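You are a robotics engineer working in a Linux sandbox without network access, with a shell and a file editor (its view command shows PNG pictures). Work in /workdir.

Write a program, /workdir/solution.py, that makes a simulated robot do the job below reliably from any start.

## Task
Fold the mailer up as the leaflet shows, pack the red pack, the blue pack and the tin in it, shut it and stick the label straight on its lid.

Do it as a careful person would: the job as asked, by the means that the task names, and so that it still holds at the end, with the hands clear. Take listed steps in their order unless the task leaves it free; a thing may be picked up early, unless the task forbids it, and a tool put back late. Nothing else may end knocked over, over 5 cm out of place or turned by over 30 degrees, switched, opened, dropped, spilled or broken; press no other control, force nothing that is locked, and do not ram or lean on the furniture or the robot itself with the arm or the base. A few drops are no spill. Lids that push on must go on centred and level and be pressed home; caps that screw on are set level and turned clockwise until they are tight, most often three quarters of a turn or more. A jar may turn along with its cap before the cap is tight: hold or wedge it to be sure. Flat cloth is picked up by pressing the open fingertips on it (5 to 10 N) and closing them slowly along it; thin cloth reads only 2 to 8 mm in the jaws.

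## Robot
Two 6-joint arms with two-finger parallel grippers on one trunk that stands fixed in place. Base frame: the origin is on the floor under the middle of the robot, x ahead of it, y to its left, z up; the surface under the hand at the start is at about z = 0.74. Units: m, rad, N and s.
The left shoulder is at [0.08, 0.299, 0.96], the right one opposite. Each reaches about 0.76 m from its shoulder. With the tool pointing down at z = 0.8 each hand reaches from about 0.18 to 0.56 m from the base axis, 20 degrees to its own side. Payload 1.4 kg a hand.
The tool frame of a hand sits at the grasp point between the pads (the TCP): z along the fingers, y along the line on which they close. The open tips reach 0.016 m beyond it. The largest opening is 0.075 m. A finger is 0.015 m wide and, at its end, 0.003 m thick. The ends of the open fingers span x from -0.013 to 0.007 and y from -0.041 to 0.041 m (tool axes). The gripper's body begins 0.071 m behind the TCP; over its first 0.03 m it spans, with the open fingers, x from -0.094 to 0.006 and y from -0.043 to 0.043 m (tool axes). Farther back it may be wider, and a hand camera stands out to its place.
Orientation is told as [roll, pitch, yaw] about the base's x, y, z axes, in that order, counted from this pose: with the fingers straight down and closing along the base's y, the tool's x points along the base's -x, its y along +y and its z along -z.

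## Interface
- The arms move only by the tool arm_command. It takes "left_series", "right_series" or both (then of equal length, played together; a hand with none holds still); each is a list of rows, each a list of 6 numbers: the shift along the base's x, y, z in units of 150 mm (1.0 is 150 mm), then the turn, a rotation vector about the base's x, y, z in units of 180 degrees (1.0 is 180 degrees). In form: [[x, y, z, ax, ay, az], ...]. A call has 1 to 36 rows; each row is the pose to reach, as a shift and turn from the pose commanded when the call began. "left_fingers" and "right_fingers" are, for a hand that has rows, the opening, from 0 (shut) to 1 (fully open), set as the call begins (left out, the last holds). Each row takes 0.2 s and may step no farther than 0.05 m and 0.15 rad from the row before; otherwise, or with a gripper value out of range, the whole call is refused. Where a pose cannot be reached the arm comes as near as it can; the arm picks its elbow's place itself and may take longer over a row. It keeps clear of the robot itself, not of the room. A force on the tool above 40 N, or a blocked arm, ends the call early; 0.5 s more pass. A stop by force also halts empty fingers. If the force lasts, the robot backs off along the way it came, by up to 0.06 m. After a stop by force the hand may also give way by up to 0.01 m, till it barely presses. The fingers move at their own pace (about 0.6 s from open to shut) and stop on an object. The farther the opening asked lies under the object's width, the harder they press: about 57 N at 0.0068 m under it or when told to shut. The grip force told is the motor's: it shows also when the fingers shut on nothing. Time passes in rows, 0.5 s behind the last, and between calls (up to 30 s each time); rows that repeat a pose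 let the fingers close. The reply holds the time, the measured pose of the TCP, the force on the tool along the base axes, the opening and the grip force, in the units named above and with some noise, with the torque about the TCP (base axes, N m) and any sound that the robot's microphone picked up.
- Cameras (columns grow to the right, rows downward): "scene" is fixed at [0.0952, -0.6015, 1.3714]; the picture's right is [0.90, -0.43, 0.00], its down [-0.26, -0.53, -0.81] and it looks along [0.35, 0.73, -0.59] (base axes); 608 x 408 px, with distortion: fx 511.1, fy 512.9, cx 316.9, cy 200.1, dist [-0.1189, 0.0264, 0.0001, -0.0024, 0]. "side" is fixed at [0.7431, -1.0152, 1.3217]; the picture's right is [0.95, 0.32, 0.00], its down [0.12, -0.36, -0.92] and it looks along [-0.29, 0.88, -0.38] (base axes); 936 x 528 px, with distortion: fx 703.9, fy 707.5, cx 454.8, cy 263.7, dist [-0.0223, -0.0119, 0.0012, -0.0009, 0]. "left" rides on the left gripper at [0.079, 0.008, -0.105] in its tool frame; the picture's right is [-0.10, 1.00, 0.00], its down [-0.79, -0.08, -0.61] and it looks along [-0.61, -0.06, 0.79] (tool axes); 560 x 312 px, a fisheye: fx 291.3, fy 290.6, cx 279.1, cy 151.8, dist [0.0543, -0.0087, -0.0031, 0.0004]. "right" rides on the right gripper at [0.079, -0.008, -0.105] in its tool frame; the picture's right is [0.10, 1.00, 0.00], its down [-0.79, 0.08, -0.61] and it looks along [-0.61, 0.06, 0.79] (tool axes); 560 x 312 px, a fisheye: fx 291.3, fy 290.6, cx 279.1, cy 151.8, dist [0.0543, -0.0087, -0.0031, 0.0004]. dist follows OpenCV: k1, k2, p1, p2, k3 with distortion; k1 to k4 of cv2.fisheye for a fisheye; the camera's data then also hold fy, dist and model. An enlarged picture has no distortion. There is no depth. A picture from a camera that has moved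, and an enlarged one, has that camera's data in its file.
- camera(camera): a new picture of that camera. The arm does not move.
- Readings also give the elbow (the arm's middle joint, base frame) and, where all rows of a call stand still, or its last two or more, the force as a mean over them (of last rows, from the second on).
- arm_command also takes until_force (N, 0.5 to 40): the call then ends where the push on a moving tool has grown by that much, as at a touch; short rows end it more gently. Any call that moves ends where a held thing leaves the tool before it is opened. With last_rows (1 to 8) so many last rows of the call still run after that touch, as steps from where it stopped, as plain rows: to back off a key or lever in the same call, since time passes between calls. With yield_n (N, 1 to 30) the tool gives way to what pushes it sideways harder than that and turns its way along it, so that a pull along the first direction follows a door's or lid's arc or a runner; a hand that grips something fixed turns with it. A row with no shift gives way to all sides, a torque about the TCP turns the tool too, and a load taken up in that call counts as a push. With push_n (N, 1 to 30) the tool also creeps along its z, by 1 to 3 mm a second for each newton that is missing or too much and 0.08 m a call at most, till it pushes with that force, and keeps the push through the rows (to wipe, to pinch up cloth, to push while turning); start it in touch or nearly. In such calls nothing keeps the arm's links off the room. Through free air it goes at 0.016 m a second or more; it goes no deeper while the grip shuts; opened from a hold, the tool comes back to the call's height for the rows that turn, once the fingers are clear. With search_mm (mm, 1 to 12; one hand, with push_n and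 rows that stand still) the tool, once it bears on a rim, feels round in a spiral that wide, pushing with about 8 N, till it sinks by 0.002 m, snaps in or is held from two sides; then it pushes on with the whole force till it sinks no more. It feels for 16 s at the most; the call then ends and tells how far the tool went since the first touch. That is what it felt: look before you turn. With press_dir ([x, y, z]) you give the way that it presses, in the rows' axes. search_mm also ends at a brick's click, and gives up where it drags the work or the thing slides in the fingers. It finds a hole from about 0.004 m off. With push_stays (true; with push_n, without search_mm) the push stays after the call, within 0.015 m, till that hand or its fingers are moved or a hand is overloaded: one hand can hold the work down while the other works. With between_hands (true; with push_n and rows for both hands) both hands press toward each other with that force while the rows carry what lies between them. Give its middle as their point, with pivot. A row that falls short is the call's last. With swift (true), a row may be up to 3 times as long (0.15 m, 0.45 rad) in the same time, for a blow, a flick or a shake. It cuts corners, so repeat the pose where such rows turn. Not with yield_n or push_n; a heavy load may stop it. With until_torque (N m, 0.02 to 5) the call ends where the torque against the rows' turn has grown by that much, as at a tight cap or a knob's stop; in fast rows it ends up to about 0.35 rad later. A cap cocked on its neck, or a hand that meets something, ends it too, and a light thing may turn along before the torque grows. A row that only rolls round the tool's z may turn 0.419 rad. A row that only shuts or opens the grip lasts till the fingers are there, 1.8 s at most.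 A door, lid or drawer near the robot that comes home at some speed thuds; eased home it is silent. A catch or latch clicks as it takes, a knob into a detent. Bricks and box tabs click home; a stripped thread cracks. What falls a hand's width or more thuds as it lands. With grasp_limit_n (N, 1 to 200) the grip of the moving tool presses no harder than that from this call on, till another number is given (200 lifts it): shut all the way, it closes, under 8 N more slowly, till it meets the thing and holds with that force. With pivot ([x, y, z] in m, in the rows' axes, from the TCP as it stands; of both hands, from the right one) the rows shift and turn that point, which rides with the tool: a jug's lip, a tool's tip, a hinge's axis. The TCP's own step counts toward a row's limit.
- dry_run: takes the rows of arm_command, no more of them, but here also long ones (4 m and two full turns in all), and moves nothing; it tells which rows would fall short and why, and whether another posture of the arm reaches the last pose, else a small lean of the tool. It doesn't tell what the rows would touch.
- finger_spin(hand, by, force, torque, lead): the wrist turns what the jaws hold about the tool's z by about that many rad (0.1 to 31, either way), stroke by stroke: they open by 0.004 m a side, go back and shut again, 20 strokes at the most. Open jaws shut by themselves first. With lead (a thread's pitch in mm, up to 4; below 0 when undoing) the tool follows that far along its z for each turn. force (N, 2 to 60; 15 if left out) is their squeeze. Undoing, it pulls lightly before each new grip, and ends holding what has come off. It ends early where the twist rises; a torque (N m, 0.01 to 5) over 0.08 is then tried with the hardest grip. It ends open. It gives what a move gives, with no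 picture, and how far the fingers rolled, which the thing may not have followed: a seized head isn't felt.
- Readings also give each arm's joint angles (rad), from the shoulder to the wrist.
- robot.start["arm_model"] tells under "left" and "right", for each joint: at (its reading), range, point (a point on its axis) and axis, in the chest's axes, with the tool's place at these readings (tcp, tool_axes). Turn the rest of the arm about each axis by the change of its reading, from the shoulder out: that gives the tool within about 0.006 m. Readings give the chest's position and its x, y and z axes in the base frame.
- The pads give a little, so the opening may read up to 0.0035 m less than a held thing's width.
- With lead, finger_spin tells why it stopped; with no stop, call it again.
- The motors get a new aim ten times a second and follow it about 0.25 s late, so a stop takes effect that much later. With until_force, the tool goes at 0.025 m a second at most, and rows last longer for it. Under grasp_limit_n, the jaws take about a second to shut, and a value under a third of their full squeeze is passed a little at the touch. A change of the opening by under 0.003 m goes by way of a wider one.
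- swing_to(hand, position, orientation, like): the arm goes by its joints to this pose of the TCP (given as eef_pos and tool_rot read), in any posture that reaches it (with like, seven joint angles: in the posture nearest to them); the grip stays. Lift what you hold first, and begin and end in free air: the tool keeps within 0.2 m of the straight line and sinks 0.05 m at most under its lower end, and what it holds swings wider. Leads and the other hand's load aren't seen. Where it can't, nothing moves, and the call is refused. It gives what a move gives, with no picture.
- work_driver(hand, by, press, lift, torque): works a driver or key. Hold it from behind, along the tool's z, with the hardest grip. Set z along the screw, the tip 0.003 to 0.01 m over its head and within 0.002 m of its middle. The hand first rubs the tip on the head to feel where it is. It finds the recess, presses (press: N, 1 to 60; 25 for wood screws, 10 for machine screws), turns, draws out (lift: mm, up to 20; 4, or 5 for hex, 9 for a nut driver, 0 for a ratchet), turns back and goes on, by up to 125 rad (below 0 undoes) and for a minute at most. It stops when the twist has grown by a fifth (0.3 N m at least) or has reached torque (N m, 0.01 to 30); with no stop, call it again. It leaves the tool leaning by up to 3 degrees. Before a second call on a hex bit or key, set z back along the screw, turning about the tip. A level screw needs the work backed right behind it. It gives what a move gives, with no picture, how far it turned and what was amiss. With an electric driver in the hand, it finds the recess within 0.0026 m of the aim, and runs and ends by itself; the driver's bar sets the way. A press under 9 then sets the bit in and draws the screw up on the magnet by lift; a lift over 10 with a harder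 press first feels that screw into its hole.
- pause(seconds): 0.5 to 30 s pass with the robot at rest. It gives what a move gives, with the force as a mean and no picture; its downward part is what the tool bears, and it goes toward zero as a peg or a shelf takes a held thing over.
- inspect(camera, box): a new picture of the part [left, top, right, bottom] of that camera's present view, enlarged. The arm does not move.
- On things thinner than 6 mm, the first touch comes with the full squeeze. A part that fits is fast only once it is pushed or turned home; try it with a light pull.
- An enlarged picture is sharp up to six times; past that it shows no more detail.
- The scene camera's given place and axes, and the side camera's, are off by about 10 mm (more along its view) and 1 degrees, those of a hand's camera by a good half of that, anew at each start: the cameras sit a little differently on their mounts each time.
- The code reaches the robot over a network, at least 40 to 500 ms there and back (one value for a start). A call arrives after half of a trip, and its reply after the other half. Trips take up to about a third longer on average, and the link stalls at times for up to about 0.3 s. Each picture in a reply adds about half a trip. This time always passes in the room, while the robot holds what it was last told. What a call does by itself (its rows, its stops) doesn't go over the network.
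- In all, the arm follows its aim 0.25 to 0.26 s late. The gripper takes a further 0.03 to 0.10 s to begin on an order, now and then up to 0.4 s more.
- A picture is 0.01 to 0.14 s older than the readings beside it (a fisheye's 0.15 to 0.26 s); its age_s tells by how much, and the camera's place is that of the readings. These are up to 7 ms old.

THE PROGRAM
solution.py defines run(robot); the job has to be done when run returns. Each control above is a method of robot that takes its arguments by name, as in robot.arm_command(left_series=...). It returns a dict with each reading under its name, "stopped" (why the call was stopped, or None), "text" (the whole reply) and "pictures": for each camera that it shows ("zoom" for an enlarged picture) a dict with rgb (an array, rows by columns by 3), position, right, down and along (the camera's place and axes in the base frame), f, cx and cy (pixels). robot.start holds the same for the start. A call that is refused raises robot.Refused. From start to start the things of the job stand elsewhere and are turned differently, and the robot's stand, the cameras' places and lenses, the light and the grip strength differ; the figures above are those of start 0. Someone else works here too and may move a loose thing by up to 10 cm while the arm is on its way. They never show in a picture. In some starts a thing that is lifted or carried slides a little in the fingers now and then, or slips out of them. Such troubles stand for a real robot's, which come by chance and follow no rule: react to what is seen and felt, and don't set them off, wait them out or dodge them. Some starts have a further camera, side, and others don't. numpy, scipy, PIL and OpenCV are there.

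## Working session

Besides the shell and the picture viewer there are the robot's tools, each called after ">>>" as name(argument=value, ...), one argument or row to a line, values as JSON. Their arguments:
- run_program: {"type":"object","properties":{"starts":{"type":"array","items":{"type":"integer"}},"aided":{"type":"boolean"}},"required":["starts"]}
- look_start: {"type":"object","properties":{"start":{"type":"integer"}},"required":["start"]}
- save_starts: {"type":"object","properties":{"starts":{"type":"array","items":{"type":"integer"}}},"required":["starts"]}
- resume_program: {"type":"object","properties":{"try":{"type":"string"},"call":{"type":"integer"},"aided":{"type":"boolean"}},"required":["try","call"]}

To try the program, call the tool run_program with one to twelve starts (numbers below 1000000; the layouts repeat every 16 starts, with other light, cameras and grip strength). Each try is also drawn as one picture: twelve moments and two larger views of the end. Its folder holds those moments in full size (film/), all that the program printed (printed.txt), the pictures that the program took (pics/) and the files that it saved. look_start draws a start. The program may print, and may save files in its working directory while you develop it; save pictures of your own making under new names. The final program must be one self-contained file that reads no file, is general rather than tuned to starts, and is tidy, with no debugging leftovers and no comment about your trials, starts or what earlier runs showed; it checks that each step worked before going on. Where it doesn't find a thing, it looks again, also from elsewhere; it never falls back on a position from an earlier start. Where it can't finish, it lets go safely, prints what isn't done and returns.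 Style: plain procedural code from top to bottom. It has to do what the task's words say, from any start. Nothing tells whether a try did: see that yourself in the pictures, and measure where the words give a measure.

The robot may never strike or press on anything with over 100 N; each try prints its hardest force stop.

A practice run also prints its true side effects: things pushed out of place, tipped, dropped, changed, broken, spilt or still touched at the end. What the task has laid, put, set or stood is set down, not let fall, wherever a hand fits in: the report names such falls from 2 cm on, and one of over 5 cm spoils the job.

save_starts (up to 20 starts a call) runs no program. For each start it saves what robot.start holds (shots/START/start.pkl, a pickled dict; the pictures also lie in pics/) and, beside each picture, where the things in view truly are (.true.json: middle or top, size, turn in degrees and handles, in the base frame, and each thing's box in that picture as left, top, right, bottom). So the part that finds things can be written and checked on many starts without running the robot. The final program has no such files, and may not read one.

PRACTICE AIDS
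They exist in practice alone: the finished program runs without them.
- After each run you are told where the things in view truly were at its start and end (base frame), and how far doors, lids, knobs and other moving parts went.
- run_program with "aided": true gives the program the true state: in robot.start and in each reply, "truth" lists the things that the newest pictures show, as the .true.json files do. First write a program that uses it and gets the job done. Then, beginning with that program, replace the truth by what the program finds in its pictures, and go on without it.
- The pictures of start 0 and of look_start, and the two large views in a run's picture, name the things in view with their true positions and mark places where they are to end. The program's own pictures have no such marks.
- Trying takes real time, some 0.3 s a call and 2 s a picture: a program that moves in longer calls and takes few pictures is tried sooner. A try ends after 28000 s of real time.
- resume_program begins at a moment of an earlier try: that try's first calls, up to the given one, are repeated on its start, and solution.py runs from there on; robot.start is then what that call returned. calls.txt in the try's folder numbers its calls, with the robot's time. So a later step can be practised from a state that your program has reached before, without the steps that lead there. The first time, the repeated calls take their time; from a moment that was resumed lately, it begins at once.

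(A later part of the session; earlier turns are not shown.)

>>> resume_program(
  try="007_start12",
  call=52,
  aided=true,
)

```text
start 12: the program crashed; ended at 253 s after 105 calls; force stops 0; side effects: none; picture: runs/011_start12/film.png
truly, at the start (base frame, m): mailer middle [0.352, 0.043, 0.741], turned -74.0 degrees; red pack middle [0.355, 0.411, 0.751], turned -101.0 degrees; mailer inside top [0.356, 0.044, 0.743], turned -74.0 degrees; blue pack middle [0.44, 0.308, 0.751], turned 23.0 degrees; tin middle [0.558, 0.309, 0.75], turned 139.0 degrees; label middle [0.511, -0.24, 0.815], turned -55.0 degrees; mailer right front ear middle [0.304, -0.093, 0.741], turned to -0.0 degrees (shut 90.0, open 0.0); mailer front wall middle [0.27, 0.02, 0.741], turned to 0.0 degrees (shut 90.0, open 0.0); mailer right outer wall middle [0.387, -0.077, 0.741], turned to -0.0 degrees (shut 90.0, open 0.0); mailer right wall top middle [0.396, -0.108, 0.741], turned to 0.0 degrees (shut 90.0, open 0.0); mailer right inner wall middle [0.404, -0.139, 0.741], turned to 0.0 degrees (shut 90.0, open 0.0); mailer left inner wall middle [0.3, 0.225, 0.741], turned to 0.0 degrees (shut 90.0, open 0.0); mailer left wall top middle [0.309, 0.194, 0.741], turned to 0.0 degrees (shut 90.0, open 0.0); mailer left front ear middle [0.239, 0.133, 0.741], turned to -0.0 degrees (shut 90.0, open 0.0); mailer left outer wall middle [0.318, 0.163, 0.741], turned to -0.0 degrees (shut 90.0, open 0.0); mailer right back ear middle [0.465, -0.046, 0.741], turned to 0.0 degrees (shut 90.0, open 0.0)
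truly, at the end (base frame, m): mailer middle [0.359, 0.038, 0.742], turned -73.0 degrees; red pack middle [0.355, 0.411, 0.751], turned -101.0 degrees; mailer inside top [0.362, 0.039, 0.743], turned -73.0 degrees; blue pack middle [0.44, 0.308, 0.751], turned 23.0 degrees; tin middle [0.558, 0.309, 0.75], turned 139.0 degrees; label middle [0.511, -0.239, 0.815], turned -55.0 degrees; mailer right outer wall middle [0.395, -0.082, 0.742], turned to 0.0 degrees (shut 90.0, open 0.0); mailer right front ear middle [0.312, -0.099, 0.742], turned to -0.0 degrees (shut 90.0, open 0.0); mailer right wall top middle [0.404, -0.113, 0.742], turned to -0.1 degrees (shut 90.0, open 0.0); mailer left front ear middle [0.244, 0.126, 0.742], turned to 0.1 degrees (shut 90.0, open 0.0); mailer front wall middle [0.277, 0.013, 0.742], turned to 0.1 degrees (shut 90.0, open 0.0); mailer right back ear middle [0.473, -0.05, 0.742], turned to -0.0 degrees (shut 90.0, open 0.0); mailer back wall middle [0.441, 0.062, 0.742], turned to 0.0 degrees (shut 90.0, open 0.0); mailer right inner wall middle [0.413, -0.143, 0.742], turned to 0.1 degrees (shut 90.0, open 0.0); mailer left outer wall middle [0.323, 0.158, 0.742], turned to 0.1 degrees (shut 90.0, open 0.0); mailer left wall top middle [0.313, 0.189, 0.742], turned to -0.0 degrees (shut 90.0, open 0.0)
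truly, parts that move: mailer right front ear turns from 90 (shut) to 0 (open) degrees: -0 at the start, -0 to -0 on the way, -0 at the end; mailer front wall turns from 90 (shut) to 0 (open) degrees: 0 at the start, 0 to 0.1 on the way, 0.1 at the end; mailer right outer wall turns from 90 (shut) to 0 (open) degrees: -0 at the start, -0 to -0 on the way, 0 at the end; mailer right wall top turns from 90 (shut) to 0 (open) degrees: 0 at the start, -0.1 to 0 on the way, -0.1 at the end; mailer right inner wall turns from 90 (shut) to 0 (open) degrees: 0 at the start, 0 to 0.1 on the way, 0.1 at the end; mailer left inner wall turns from 90 (shut) to 0 (open) degrees: 0 at the start, 0 to 0 on the way, -0 at the end; mailer left wall top turns from 90 (shut) to 0 (open) degrees: 0 at the start, 0 to 0 on the way, -0 at the end; mailer left front ear turns from 90 (shut) to 0 (open) degrees: -0 at the start, -0 to 0.1 on the way, 0.1 at the end
-204.    27.4] aim [  -0. -202.   27.] F [-0. -0. -2.] box d(2 -2 1.2) z741 tilt 0 {'outer R': 0, 'top R': 0, 'inner R': 0}
r at [   0.2 -198.1   41.8] aim [  -0. -196.   43.] F [ 0.  0. -1.] box d(2 -2 1.3) z741 tilt 0 {'outer R': 0, 'top R': 0, 'inner R': 0}
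rel box d(2 -2 1.3) z741 tilt 0 {'outer R': 0, 'top R': 0, 'inner R': 0}
flat box d(3 -2 1.3) z741 tilt 0 {'outer R': 0, 'top R': 0, 'inner R': 0}
C r at [   9.2 -174.3   40.9] aim [  -0. -161.   15.] F [-2. -4. 12.] box d(3 -3 1.2) z741 tilt 0 {'outer R': 0, 'top R': 0, 'inner R': 0}
r at [   4.7 -162.3   37.2] aim [  -0. -161.   22.] F [-1. -1.  5.] box d(3 -3 1.3) z741 tilt 0 {'outer R': 0, 'top R': 0, 'inner R': 0}
r at [   4.6 -161.8   37.5] aim [  -0. -160.   29.] F [-2. -1.  2.] box d(3 -3 1.3) z741 tilt 0 {'outer R': 0, 'top R': 0, 'inner R': 0}
r at [  -1.6 -159.9   39.9] aim [  -0. -157.   42.] F [-0. -0. -1.] box d(3 -3 1.3) z741 tilt 0 {'outer R': 0, 'top R': 0, 'inner R': 0}
r at [  -1.9 -152.7   55.3] aim [  -0. -152.   57.] F [ 1. -1. -2.] box d(3 -3 1.3) z741 tilt 0 {'outer R': 0, 'top R': 0, 'inner R': 0}
rel box d(3 -3 1.3) z741 tilt 0 {'outer R': 0, 'top R': 0, 'inner R': 0}
flat box d(4 -3 1.3) z741 tilt 0 {'outer R': 0, 'top R': 0, 'inner R': 0}
   [call 157] {'left hand out of reach, approached as far as the arm can': "row 18 (row 18: the arm would meet the robot's body; short by 0.022 m and 0.0 rad)"}
Traceback (most recent call last):
  File "solution.py", line 22, in run
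    move({'left':[at(-20,70,60,-70,25),at(-130,60,60,-70,10,20),at(-130,60,-20,-70,10,20)],'right':[at(0,-70,60,70,25),at(0,-70,10,70,25)]})
    ~~~~^^^^^^^^^^^^^^^^^^^^^^^^^^^^^^^^^^^^^^^^^^^^^^^^^^^^^^^^^^^^^^^^^^^^^^^^^^^^^^^^^^^^^^^^^^^^^^^^^^^^^^^^^^^^^^^^^^^^^^^^^^^^^^^^^^^^
  File "/workdir/src/a_core.py", line 232, in move
    follow(tracks, **options)
    ~~~~~~^^^^^^^^^^^^^^^^^^^
  File "/workdir/src/a_core.py", line 212, in follow
    send(commands, **options)
    ~~~~^^^^^^^^^^^^^^^^^^^^^
  File "/workdir/src/a_core.py", line 200, in send
    raise Trouble(f"the arm stopped ({reply['stopped'] or short[0]})")
<run_path>.Trouble: the arm stopped (left hand out of reach, approached as far as the arm can: row 18 (row 18: the arm would meet the robot's body; short by 0.022 m and 0.0 rad))
```

```bash
cd /workdir; ./last 40 | sed 's/ z74. tilt 0//'
```

```text
/workdir/runs/011_start12/
A10 r at [   1.7 -208.3    4.3] aim [  -0. -207.   -1.] F [ 1. -0.  1.] box d(-1 3 0.7) {'outer R': 0, 'top R': 0, 'inner R': 0}
r at [  -1.7 -207.8    4.4] aim [  -0. -207.    6.] F [-0. -1. -2.] box d(-1 3 0.7) {'outer R': 0, 'top R': 0, 'inner R': 0}
r at [  -1.3 -207.2   11.4] aim [  -0. -206.   14.] F [-0. -1. -1.] box d(-1 3 0.7) {'outer R': 0, 'top R': 0, 'inner R': 0}
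r at [  -1.1 -204.7   28.2] aim [  -0. -203.   29.] F [-0. -0. -1.] box d(-1 3 0.7) {'outer R': 0, 'top R': 0, 'inner R': 0}
r at [  -2.  -197.9   43.1] aim [  -0. -197.   45.] F [ 2.  0. -1.] box d(-1 3 0.9) {'outer R': 0, 'top R': 0, 'inner R': 0}
rel box d(-1 2 1.0) {'outer R': 0, 'top R': 0, 'inner R': 0}
flat box d(-1 2 0.7) {'outer R': 0, 'top R': 0, 'inner R': 0}
A10h r at [  -0.8 -202.6    2.5] aim [  -0. -195.   -1.] F [-1. -3.  6.] box d(0 2 0.7) {'outer R': 0, 'top R': 0, 'inner R': 0}
r at [  -1.5 -197.4    4.8] aim [  -0. -195.    5.] F [-0.  1. -0.] box d(0 2 1.0) {'outer R': 0, 'top R': 0, 'inner R': 0}
r at [  -1.5 -195.8   11.6] aim [  -0. -195.   12.] F [ 0. -1. -2.] box d(0 2 1.0) {'outer R': 0, 'top R': 0, 'inner R': 0}
r at [  -1.6 -193.5   24. ] aim [  -0. -192.   25.] F [-0. -1. -2.] box d(0 2 1.0) {'outer R': 0, 'top R': 0, 'inner R': 0}
r at [  -1.4 -187.    38.6] aim [  -0. -186.   40.] F [ 1. -0. -0.] box d(0 2 1.0) {'outer R': 0, 'top R': 0, 'inner R': 0}
rel box d(0 2 1.0) {'outer R': 0, 'top R': 0, 'inner R': 0}
flat box d(-0 1 0.7) {'outer R': 0, 'top R': 0, 'inner R': 0}
A25 r at [   6.6 -209.7   28.5] aim [  -0. -202.   -2.] F [-3. -4. 13.] box d(1 1 1.0) {'outer R': 0, 'top R': 0, 'inner R': 0}
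r at [   6.4 -210.    28.9] aim [  -0. -202.    5.] F [-4. -4.  8.] box d(1 1 1.0) {'outer R': 0, 'top R': 0, 'inner R': 0}
r at [   5.9 -200.3   26.2] aim [  -0. -201.   13.] F [-0.  0.  1.] box d(1 1 1.0) {'outer R': 0, 'top R': 0, 'inner R': 0}
r at [   0.4 -198.2   28.5] aim [  -0. -198.   27.] F [-1. -0. -1.] box d(1 1 1.0) {'outer R': 0, 'top R': 0, 'inner R': 0}
r at [   0.3 -191.9   43.6] aim [  -0. -193.   42.] F [ 1.  0. -0.] box d(1 1 1.0) {'outer R': 0, 'top R': 0, 'inner R': 0}
rel box d(1 1 1.0) {'outer R': 0, 'top R': 0, 'inner R': 0}
flat box d(1 -0 1.0) {'outer R': 0, 'top R': 0, 'inner R': 0}
B r at [   0.2 -206.4    2.5] aim [   0. -206.   -1.] F [-1. -2.  5.] box d(2 -1 1.0) {'outer R': 0, 'top R': 0, 'inner R': 0}
r at [  -0.1 -206.1    5.7] aim [   0. -205.    6.] F [ 2.  0. -1.] box d(2 -1 1.0) {'outer R': 0, 'top R': 0, 'inner R': 0}
r at [   1.2 -205.    13.5] aim [   0. -205.   13.] F [ 1. -1. -0.] box d(2 -1 1.0) {'outer R': 0, 'top R': 0, 'inner R': 0}
r at [  -0.8 -202.4   26.7] aim [   0. -202.   28.] F [-1. -1. -1.] box d(2 -1 1.0) {'outer R': 0, 'top R': 0, 'inner R': 0}
r at [  -1.8 -197.1   43.1] aim [   0. -196.   43.] F [-1. -0. -1.] box d(2 -1 1.0) {'outer R': 0, 'top R': 0, 'inner R': 0}
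rel box d(2 -1 1.0) {'outer R': 0, 'top R': 0, 'inner R': 0}
flat box d(2 -1 1.0) {'outer R': 0, 'top R': 0, 'inner R': 0}
S r at [  -1.  -213.3    2.3] aim [  -0. -206.   -1.] F [-2. -2.  2.] box d(2 -2 1.2) {'outer R': 0, 'top R': 0, 'inner R': 0}
r at [  -1.9 -207.5    5.1] aim [  -0. -206.    6.] F [ 0. -1. -2.] box d(2 -2 1.2) {'outer R': 0, 'top R': 0, 'inner R': 0}
r at [  -1.6 -206.8   12.3] aim [  -0. -205.   13.] F [ 0. -1. -1.] box d(2 -2 1.2) {'outer R': 0, 'top R': 0, 'inner R': 0}
r at [  -0.4 -204.    27.4] aim [  -0. -202.   27.] F [-0. -0. -2.] box d(2 -2 1.2) {'outer R': 0, 'top R': 0, 'inner R': 0}
r at [   0.2 -198.1   41.8] aim [  -0. -196.   43.] F [ 0.  0. -1.] box d(2 -2 1.3) {'outer R': 0, 'top R': 0, 'inner R': 0}
rel box d(2 -2 1.3) {'outer R': 0, 'top R': 0, 'inner R': 0}
flat box d(3 -2 1.3) {'outer R': 0, 'top R': 0, 'inner R': 0}
C r at [   9.2 -174.3   40.9] aim [  -0. -161.   15.] F [-2. -4. 12.] box d(3 -3 1.2) {'outer R': 0, 'top R': 0, 'inner R': 0}
r at [   4.7 -162.3   37.2] aim [  -0. -161.   22.] F [-1. -1.  5.] box d(3 -3 1.3) {'outer R': 0, 'top R': 0, 'inner R': 0}
r at [   4.6 -161.8   37.5] aim [  -0. -160.   29.] F [-2. -1.  2.] box d(3 -3 1.3) {'outer R': 0, 'top R': 0, 'inner R': 0}
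r at [  -1.6 -159.9   39.9] aim [  -0. -157.   42.] F [-0. -0. -1.] box d(3 -3 1.3) {'outer R': 0, 'top R': 0, 'inner R': 0}
r at [  -1.9 -152.7   55.3] aim [  -0. -152.   57.] F [ 1. -1. -2.] box d(3 -3 1.3) {'outer R': 0, 'top R': 0, 'inner R': 0}
```

View /workdir/tmp/film0.jpg

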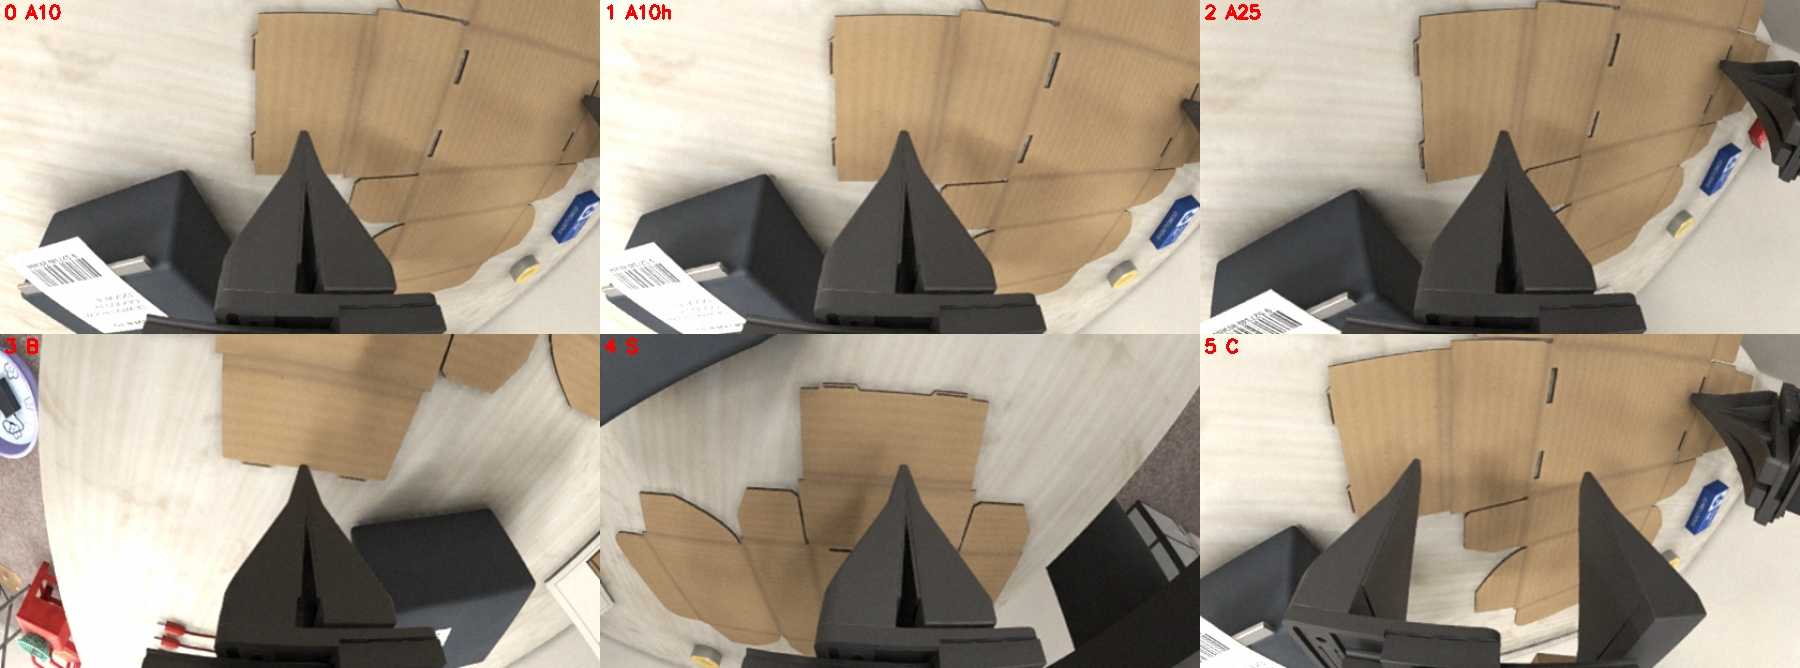

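```bash
cd /workdir; ls; wc -l src/* dev/*
```

```text
dev
last
pics
runs
shots
solution.py
src
start0
tmp
    317 src/a_core.py
    123 src/b_card.py
    128 src/c_calib.py
      8 src/d_tools.py
      0 dev/__pycache__
    111 dev/base.py
     83 dev/card.py
     62 dev/load.py
    832 totalwc: dev/__pycache__: Is a directory
```

```bash
cd /workdir; cat src/a_core.py src/b_card.py
```

```text
"""Fold a roll-end mailer, pack it, shut it and label it."""
import cv2
import numpy as np
from scipy.optimize import least_squares
from scipy.spatial.transform import Rotation

HANDS = ('left', 'right')
TABLE = 0.74
HALF = 0.0015                                # half the card's thickness
DOWN = np.diag([-1.0, 1.0, -1.0])            # the tool's axes with the fingers straight down
JOINTS = [0, 1, 3, 4, 5, 6]                  # the readings that belong to real joints
TIP = np.array([0.0005, 0.0, 0.016])         # the middle of the fingers' ends, in the tool frame
DEAD_BAND = np.radians([0.28, 0.7, 0.55, 0.45, 0.4, 0.35])
S = {}                                       # all that is known of the robot and the scene


class Trouble(Exception):
    """A step that did not work."""


# ---------------------------------------------------------------- geometry

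def turn(axis, degrees):
    return Rotation.from_rotvec(np.radians(degrees) * np.asarray(axis, float)).as_matrix()


def rx(degrees):
    return turn([1, 0, 0], degrees)


def ry(degrees):
    return turn([0, 1, 0], degrees)


def rz(degrees):
    return turn([0, 0, 1], degrees)


def pose(R, p):
    T = np.eye(4)
    T[:3, :3], T[:3, 3] = R, p
    return T


def shift(p):
    return pose(np.eye(3), p)


def inv(T):
    return pose(T[:3, :3].T, -T[:3, :3].T @ T[:3, 3])


def app(T, points):
    return np.asarray(points, float) @ T[:3, :3].T + T[:3, 3]


def unit(v):
    return np.asarray(v, float) / (np.linalg.norm(v, axis=-1, keepdims=True) + 1e-12)


def nudge(x, about):
    """A small shift x[:3] and turn x[3:] about a point."""
    R = Rotation.from_rotvec(x[3:]).as_matrix()
    return pose(R, about - R @ about + x[:3])


def between(A, B):
    """The shift and the rotation vector that lead from pose(s) A to pose(s) B."""
    R = B[..., :3, :3] @ np.swapaxes(A[..., :3, :3], -1, -2)
    return np.concatenate([B[..., :3, 3] - A[..., :3, 3], Rotation.from_matrix(R).as_rotvec()], -1)


def blend(A, B, t):
    return nudge(t * between(A, B), A[:3, 3]) @ A


def heading(T):
    return np.degrees(np.arctan2(T[1, 0], T[0, 0]))


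def wrap(degrees, period=360):
    return (degrees + period / 2) % period - period / 2


# ---------------------------------------------------------------- arms

def make_arm(start, hand):
    """The arm's model; its errors are zero until it is calibrated."""
    m, chest = start['arm_model'][hand], np.array(start['chest position'])
    axis = unit(np.array(m['axis'])[JOINTS])
    arm = dict(at=np.array(m['at'])[JOINTS], range=np.array(m['range'])[JOINTS], axis=axis,
               point=np.array(m['point'])[JOINTS] + chest, skew=np.array([np.cross(np.eye(3), a) for a in axis]),
               tcp=pose(Rotation.from_matrix(np.array(m['tool_axes']).T).as_matrix(), m['tcp'] + chest),
               base=np.eye(4), offset=np.zeros(6), sag=np.zeros(6), tip=shift(TIP), lead=np.zeros(6), opening=0.075)
    arm['sent'] = read_pose(start, hand)
    arm['mount'] = inv(arm['sent'] @ arm['tip']) @ camera_pose(start['pictures'][hand])
    arm['aim'] = arm['at'].copy()
    return arm


def read_pose(reply, hand):
    return pose(Rotation.from_euler('xyz', reply[hand + '_tool_rot']).as_matrix() @ DOWN, reply[hand + '_eef_pos'])


def chain(arm, q):
    """For joint angles (..., 6): the TCP pose, and each joint's axis and a point on it."""
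    q = np.asarray(q)
    T = np.broadcast_to(np.eye(4), q.shape[:-1] + (4, 4))
    axes, points = [], []
    for i in range(6):
        a, K, p = (q[..., i] - arm['at'][i])[..., None, None], arm['skew'][i], arm['point'][i]
        axes.append(T[..., :3, :3] @ arm['axis'][i])
        points.append(T[..., :3, :3] @ p + T[..., :3, 3])
        step = np.zeros(T.shape)
        step[..., :3, :3] = np.eye(3) + np.sin(a) * K + (1 - np.cos(a)) * (K @ K)
        step[..., :3, 3], step[..., 3, 3] = p - step[..., :3, :3] @ p, 1
        T = T @ step
    return T @ arm['tcp'], np.stack(axes, -2), np.stack(points, -2)


def gravity_load(arm, q):
    """Roughly the torque that the arm's own weight puts on each joint."""
    T, axes, p = chain(arm, q)
    wrist, grip = (T @ [-0.044, 0, -0.165, 1])[..., :3], (T @ [-0.04, 0, -0.095, 1])[..., :3]
    middles = np.stack([p[..., 0, :], (p[..., 1, :] + p[..., 2, :]) / 2, (p[..., 2, :] + p[..., 3, :]) / 2,
                        p[..., 4, :], wrist, grip], -2)
    beyond = np.triu(np.ones((6, 6))) * [0, 1.4, 1.0, 0.45, 0.4, 0.7]
    lever = beyond @ middles - beyond.sum(1)[:, None] * p
    return (np.cross(lever, [0, 0, -9.81]) * axes).sum(-1)


def tip_pose(arm, q):
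    """Where the fingertips truly are at these joint readings."""
    return arm['base'] @ chain(arm, q + arm['offset'] + arm['sag'] * gravity_load(arm, q))[0] @ arm['tip']


def solve_chain(arm, goal, q, rounds=40):
    """Joint angles for TCP pose(s), and how far they fall short."""
    q = np.broadcast_to(q, goal.shape[:-2] + (6,)).copy()
    weight = np.array([1, 1, 1, 0.2, 0.2, 0.2])
    low, high = arm['range'][:, 0] - 0.3, arm['range'][:, 1] + 0.3
    low[2] = 0.35
    for _ in range(rounds):
        T, axes, points = chain(arm, q)
        miss = between(T, goal) * weight
        if np.abs(miss).max() < 2e-5:
            break
        Jt = np.concatenate([np.cross(axes, T[..., None, :3, 3] - points), axes], -1) * weight
        step = np.linalg.solve(Jt @ np.swapaxes(Jt, -1, -2) + 1e-4 * np.eye(6), Jt @ miss[..., None])[..., 0]
        q = np.clip(q + step * np.minimum(1, 0.4 / (np.abs(step).max(-1, keepdims=True) + 1e-9)), low, high)
    return q, np.linalg.norm(miss, axis=-1)


def solve(hand, goal, q=None):
    """Joint readings that put the fingertips at the pose(s), and the room left to the joints' ends (rad)."""
    arm = S[hand]
    q, miss = solve_chain(arm, inv(arm['base']) @ np.asarray(goal) @ inv(arm['tip']),
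                          np.array([0.5, 0.5, 1.7, 0.6, 1.57, 0.0]) if q is None else q)
    q = q - arm['offset'] - arm['sag'] * gravity_load(arm, q)
    room = np.minimum(np.minimum(q - arm['range'][:, 0], arm['range'][:, 1] - q).min(-1), q[..., 2] - 0.45)
    return q, np.where(miss < 1e-3, room, -0.5 - 10 * miss)


def joints(hand):
    """The present joint readings, sharpened by the finer reading of the tool's pose."""
    reply = S['reply']
    return solve_chain(S[hand], read_pose(reply, hand), np.array(reply[hand + '_joint angles'])[JOINTS], 3)[0]


def where(hand):
    return tip_pose(S[hand], joints(hand))


def aimed(hand):
    return tip_pose(S[hand], S[hand]['aim'])


def send(commands, **options):
    """Play rows of joint commands; a stop or a row out of reach is Trouble."""
    series = {h: np.concatenate([[S[h]['sent']], chain(S[h], np.array(q))[0]]) for h, q in commands.items()}
    rows = {h: [] for h in series}
    for i in range(len(next(iter(commands.values())))):
        steps = np.array([between(T[i], T[i + 1]) for T in series.values()])
        parts = 1 + int(max(np.linalg.norm(steps[:, :3], axis=1).max() / 0.049,
                            np.linalg.norm(steps[:, 3:], axis=1).max() / 0.148))
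        for h, T in series.items():
            rows[h] += [blend(T[i], T[i + 1], (k + 1) / parts) for k in range(parts)]
    for first in range(0, len(next(iter(rows.values()))), 36):
        call = dict(options)
        for h in rows:
            part = np.array(rows[h][first:first + 36])
            call[h + '_series'] = (between(S[h]['sent'], part) / ([0.15] * 3 + [np.pi] * 3)).tolist()
            call[h + '_fingers'] = float(np.clip(S[h]['opening'] / 0.075, 0, 1))
            S[h]['sent'] = part[-1]
        reply = S['reply'] = S['robot'].arm_command(**call)
        short = [f'{key}: {reply[key]}' for key in reply if 'out of reach' in key]
        if reply['stopped'] or short:
            for h in rows:
                S[h].update(sent=read_pose(reply, h), aim=joints(h), lead=np.zeros(6))
            raise Trouble(f"the arm stopped ({reply['stopped'] or short[0]})")


def follow(tracks, wait=0, **options):
    """Run along joint tracks, with each command leading by the joint's dead band."""
    commands = {}
    for h, track in tracks.items():
        arm, commands[h] = S[h], []
        for q in list(track) + [track[-1]] * wait:
            arm['lead'] = np.clip(arm['lead'] + 4 * (q - arm['aim']), -DEAD_BAND, DEAD_BAND)
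            arm['aim'] = q
            commands[h].append(np.clip(q + arm['lead'], arm['range'][:, 0] + 0.003, arm['range'][:, 1] - 0.003))
    send(commands, **options)


def move(paths, speed=0.1, spin=0.6, **options):
    """Take the fingertips of one or both hands along straight lines through lists of poses."""
    last = {h: aimed(h) for h in paths}
    rows = {h: [] for h in paths}
    for i in range(max(map(len, paths.values()))):
        goal = {h: path[min(i, len(path) - 1)] for h, path in paths.items()}
        steps = np.array([between(last[h], goal[h]) for h in paths])
        count = 1 + int(5 * max(np.linalg.norm(steps[:, :3], axis=1).max() / speed,
                                np.linalg.norm(steps[:, 3:], axis=1).max() / spin))
        for h in paths:
            rows[h] += [blend(last[h], goal[h], (k + 1) / count) for k in range(count)]
        last = goal
    tracks = {}
    for h in paths:
        tracks[h], room = solve(h, rows[h], S[h]['aim'])
        if room.min() < -0.1:
            raise Trouble(f'the {h} hand cannot reach {rows[h][room.argmin()][:3, 3].round(3)}')
    follow(tracks, **options)


def settle(hands, within=0.0012, rounds=3):
    """In free air, correct the commands until the fingertips are where they are aimed."""
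    for _ in range(rounds):
        commands = {}
        for h in hands:
            arm = S[h]
            if np.linalg.norm(between(where(h), aimed(h))[:3]) > within:
                miss = arm['aim'] - joints(h)
                pull = np.clip((arm['lead'] + miss) * np.sign(miss), 0.7 * DEAD_BAND, 3 * DEAD_BAND) * np.sign(miss)
                arm['lead'] = np.where(np.abs(miss) > 0.0015, pull, arm['lead'])
                commands[h] = [np.clip(arm['aim'] + arm['lead'], arm['range'][:, 0] + 0.003, arm['range'][:, 1] - 0.003)]
        if not commands:
            break
        send(commands)


def fingers(openings, **options):
    for h, opening in openings.items():
        S[h]['opening'] = opening
    follow({h: [S[h]['aim']] for h in openings}, wait=2, **options)


# ---------------------------------------------------------------- cameras

def camera_pose(picture):
    R = Rotation.from_matrix(np.array([picture['right'], picture['down'], picture['along']], float).T)
    return pose(R.as_matrix(), picture['position'])


def look(camera):
    """A new picture, with the camera's calibrated pose under 'pose'."""
    picture = S['robot'].camera(camera=camera)['pictures'][camera]
    picture['camera'] = camera
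    picture['joints'] = {h: joints(h) for h in HANDS}
    picture['widths'] = {h: S['reply'][h + '_width'] for h in HANDS}
    if camera in HANDS:
        picture['pose'] = where(camera) @ S[camera]['mount']
    else:
        picture['pose'] = S['fixed'].setdefault(camera, camera_pose(picture))
    return picture


def project(picture, points, C=None):
    X = app(inv(picture['pose'] if C is None else C), points)
    if picture.get('model') == 'fisheye':
        r = np.hypot(X[..., 0], X[..., 1]) + 1e-12
        t = np.arctan2(r, X[..., 2])
        scale = t * np.polyval(list(picture['dist'])[::-1] + [1], np.minimum(t * t, 2.5)) / r
        x, y = X[..., 0] * scale, X[..., 1] * scale
    else:
        k1, k2, p1, p2, k3 = picture.get('dist', np.zeros(5))
        x, y = X[..., 0] / np.maximum(X[..., 2], 1e-3), X[..., 1] / np.maximum(X[..., 2], 1e-3)
        r2 = np.minimum(x * x + y * y, 1.0)
        scale = 1 + r2 * (k1 + r2 * (k2 + r2 * k3))
        x, y = x * scale + 2 * p1 * x * y + p2 * (r2 + 2 * x * x), y * scale + p1 * (r2 + 2 * y * y) + 2 * p2 * x * y
    return np.stack([picture['f'] * x + picture['cx'], picture.get('fy', picture['f']) * y + picture['cy']], -1)


def in_view(picture, pixels, margin=3):
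    return ((pixels > margin) & (pixels < np.array(picture['rgb'].shape[1::-1]) - 1 - margin)).all(-1)


def sample(image, pixels):
    pixels = pixels.astype(np.float32)
    return cv2.remap(image, pixels[..., 0], pixels[..., 1], cv2.INTER_LINEAR, borderMode=cv2.BORDER_REPLICATE)


def smooth(picture):
    if 'smooth' not in picture:
        picture['smooth'] = cv2.GaussianBlur(picture['rgb'].astype(np.float32), (0, 0), 0.7)
    return picture['smooth']


def level_grid(low, high, cell, z):
    """Points of a level plane, with x along the rows and y along the columns."""
    x, y = np.meshgrid(np.arange(low[0], high[0], cell), np.arange(low[1], high[1], cell), indexing='ij')
    return np.stack([x, y, np.full(x.shape, z)], -1)


def plan_view(picture, grid):
    """The picture's colours at a grid of points, and which of them it sees."""
    pixels = project(picture, grid)
    return sample(smooth(picture), pixels), in_view(picture, pixels)
# ---------------------------------------------------------------- the mailer's shape
# Its frame: origin in the middle of the floor, u toward the lid, v to the left, w up.

def make_panels():
    """name: (parent, point on the crease, the crease's axis, outline), in mm on the flat blank."""
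    def mirrored(half):
        return half + [(u, -v) for u, v in half[::-1]]
    ear = [(59.5, 92.5), (111.5, 92.5), (110, 119), (96.3, 143.8), (63.5, 143.8), (59.5, 139.8)]
    inner = [(53.3, 160.5), (50.7, 215.2), (40, 215.2), (37.5, 218), (21.5, 218), (19, 215.2)]
    panels = {
        'floor': (None, (0, 0), (1, 0), mirrored([(56.5, 95.8), (-56.5, 95.8)])),
        'front': ('floor', (-56.5, 0), (0, 1),
                  mirrored([(-56.5, 92.5), (-113.8, 92.5), (-113.8, 10.3), (-106.5, 7.3), (-103.7, 2)])),
        'back': ('floor', (56.5, 0), (0, -1), mirrored([(114.3, 92.5), (56.5, 92.5)])),
        'lid': ('back', (114.3, 0), (0, -1), mirrored([(223.8, 84.3), (114.3, 84.3)])),
        'tuck': ('lid', (223.8, 0), (0, -1), mirrored([(275, 58), (272, 69), (264, 77), (253, 79.5), (223.8, 79.5)]))}
    for side, s in (('L', 1), ('R', -1)):
        for name, parent, v, shape in (
                ('front ear', 'front', 92.5, [(-u, v) for u, v in ear[::-1]]),
                ('back ear', 'back', 92.5, ear),
                ('outer', 'floor', 95.8, [(56, 95.8), (57.8, 99), (57.8, 153.8), (-57.8, 153.8), (-57.8, 99), (-56, 95.8)]),
                ('top', 'outer ' + side, 153.8, [(53.4, 153.8), (53.4, 160.5), (-53.4, 160.5), (-53.4, 153.8)]),
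                ('inner', 'top ' + side, 160.5, inner + [(-u, v) for u, v in inner[::-1]]),
                ('wing', 'lid', 84.3, [(216.5, 84.3), (199, 132.5), (162.5, 132.5), (143, 120), (131, 110.5),
                                       (123, 101.5), (119, 93), (117, 84.3)])):
            panels[name + ' ' + side] = (parent, (0, s * v), (s, 0), [(a, s * b) for a, b in shape][::s])
    return panels


PANELS = make_panels()


def make_rim(step=4):
    """Points along all panels' outlines: place, outward normal, panel, and whether it is the blank's outer edge."""
    shapes = [np.float32(panel[3]) for panel in PANELS.values()]
    rim = []
    for index, shape in enumerate(shapes):
        for a, b in zip(shape, np.roll(shape, -1, 0)):
            count, normal = int(np.linalg.norm(b - a) / step), unit([b[1] - a[1], a[0] - b[0]])
            for k in range(count):
                p = a + (k + 0.5) / count * (b - a)
                free = all(cv2.pointPolygonTest(other, (p + 3.5 * normal).tolist(), False) < 0 for other in shapes)
                rim.append((np.append(p, 0) / 1000, np.append(normal, 0), index, free))
    return [np.array(column) for column in zip(*rim)]


RIM, RIM_NORMAL, RIM_PANEL, RIM_FREE = make_rim()


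def lying(x, y, degrees):
    return pose(rz(degrees), [x, y, TABLE + HALF])


def panel_frames(box, angles):
    """For each panel, the motion that takes it from the flat blank to its place."""
    frames = {'floor': box}
    for name, (parent, point, axis, _) in list(PANELS.items())[1:]:
        fold = np.radians(angles.get(name, 0)) * np.array([0, 0, 0, *axis, 0])
        frames[name] = frames[parent] @ nudge(fold, np.array([*point, 0]) / 1000)
    return frames


# ---------------------------------------------------------------- finding the blank

def brownness(rgb):
    return np.log((rgb[..., 0] + 8) / (rgb[..., 2] + 8))


def match_blank(picture):
    """The blank's rough pose, from the brown patch that it makes on the table, and the share of it that is seen."""
    cell = 0.005
    grid = level_grid((0.0, -0.6), (1.0, 0.6), cell, TABLE)
    rgb, seen = plan_view(picture, grid)
    hue = (rgb[..., 1] - rgb[..., 2]) / np.maximum(rgb[..., 0] - rgb[..., 2], 1)
    brown = brownness(rgb)
    plain = np.percentile(brown[seen & (rgb[..., 1] > 90)], 40)
    card = np.clip((brown - plain - 0.15) / 0.15, 0, 1) * seen * (hue > 0.25) * (hue < 0.85)
    best = (-np.inf, None)
    for angle in range(0, 360, 3):
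        stencil = np.zeros((121, 121), np.float32)
        for panel in PANELS.values():
            corners = np.array(panel[3]) @ rz(angle)[:2, :2].T / 1000 / cell + 60
            cv2.fillPoly(stencil, [np.int32(corners[:, ::-1] * 16)], 1.0, shift=4)
        weights = (2 * stencil - cv2.dilate(stencil, np.ones((9, 9)))) / stencil.sum()
        score = cv2.filter2D(card.astype(np.float32), -1, weights, borderType=cv2.BORDER_CONSTANT)
        if score.max() > best[0]:
            best = (score.max(), lying(*grid[np.unravel_index(score.argmax(), score.shape)][:2], angle))
    return best[1], best[0]


def blank_edges(picture, C, box, reach):
    """Points of the flat blank's outline, the pixels where the picture shows them, and the edge's normals there."""
    points, outward = app(box, RIM[RIM_FREE]), RIM_NORMAL[RIM_FREE] @ box[:3, :3].T
    points[:, 2] -= HALF * np.sign(((C[:3, 3] - points) * outward).sum(1))
    pixels = project(picture, points, C)
    along = project(picture, points + 1e-3 * np.cross([0, 0, 1], outward), C) - pixels
    normals = unit(along[:, ::-1] * [-1, 1])
    steps = np.arange(-reach - 6, reach + 6.1, 0.5)
    profile = sample(smooth(picture), pixels[:, None] + steps[:, None] * normals[:, None])
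    brown, rise = brownness(profile), np.gradient(profile[..., 2], axis=1)[:, 12:-12]
    score = rise * np.clip((brown[:, :-24] - brown[:, 20:-4] - 0.08) / 0.1, 0, 1)
    i, k = np.arange(len(score)), np.clip(score.argmax(1), 1, score.shape[1] - 2)
    before, peak, after = rise[i, k - 1], rise[i, k], rise[i, k + 1]
    found = steps[12 + k] + np.clip(0.25 * (before - after) / (before - 2 * peak + after - 1e-6), -0.5, 0.5)
    hits = pixels + found[:, None] * normals
    good = (score[i, k] > 2.0) & in_view(picture, hits)
    return points[good], hits[good], normals[good]


def sight_blank(picture, box, reaches):
    """The camera pose from which a blank at 'box' looks as in this picture, the fit's weights, and its support."""
    start, x = picture['pose'], np.zeros(6)
    for reach in reaches:
        points, hits, normals = blank_edges(picture, nudge(x, start[:3, 3]) @ start, box, reach)

        def misses(x):
            off = project(picture, points, nudge(x, start[:3, 3]) @ start) - hits
            return np.r_[(off * normals).sum(1), x * reach / ([0.1] * 3 + [0.4] * 3)]
        fit = least_squares(misses, x, loss='cauchy', f_scale=reach / 5, x_scale=[0.001] * 3 + [0.005] * 3, max_nfev=12)
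        x = fit.x
    weights = np.linalg.cholesky(np.linalg.inv(np.linalg.inv(fit.jac.T @ fit.jac + np.eye(6))
                                               + np.diag([0.0005] * 3 + [0.0015] * 3) ** 2)).T
    return nudge(x, start[:3, 3]) @ start, weights, int((np.abs(fit.fun[:-6]) < 0.6).sum())
```

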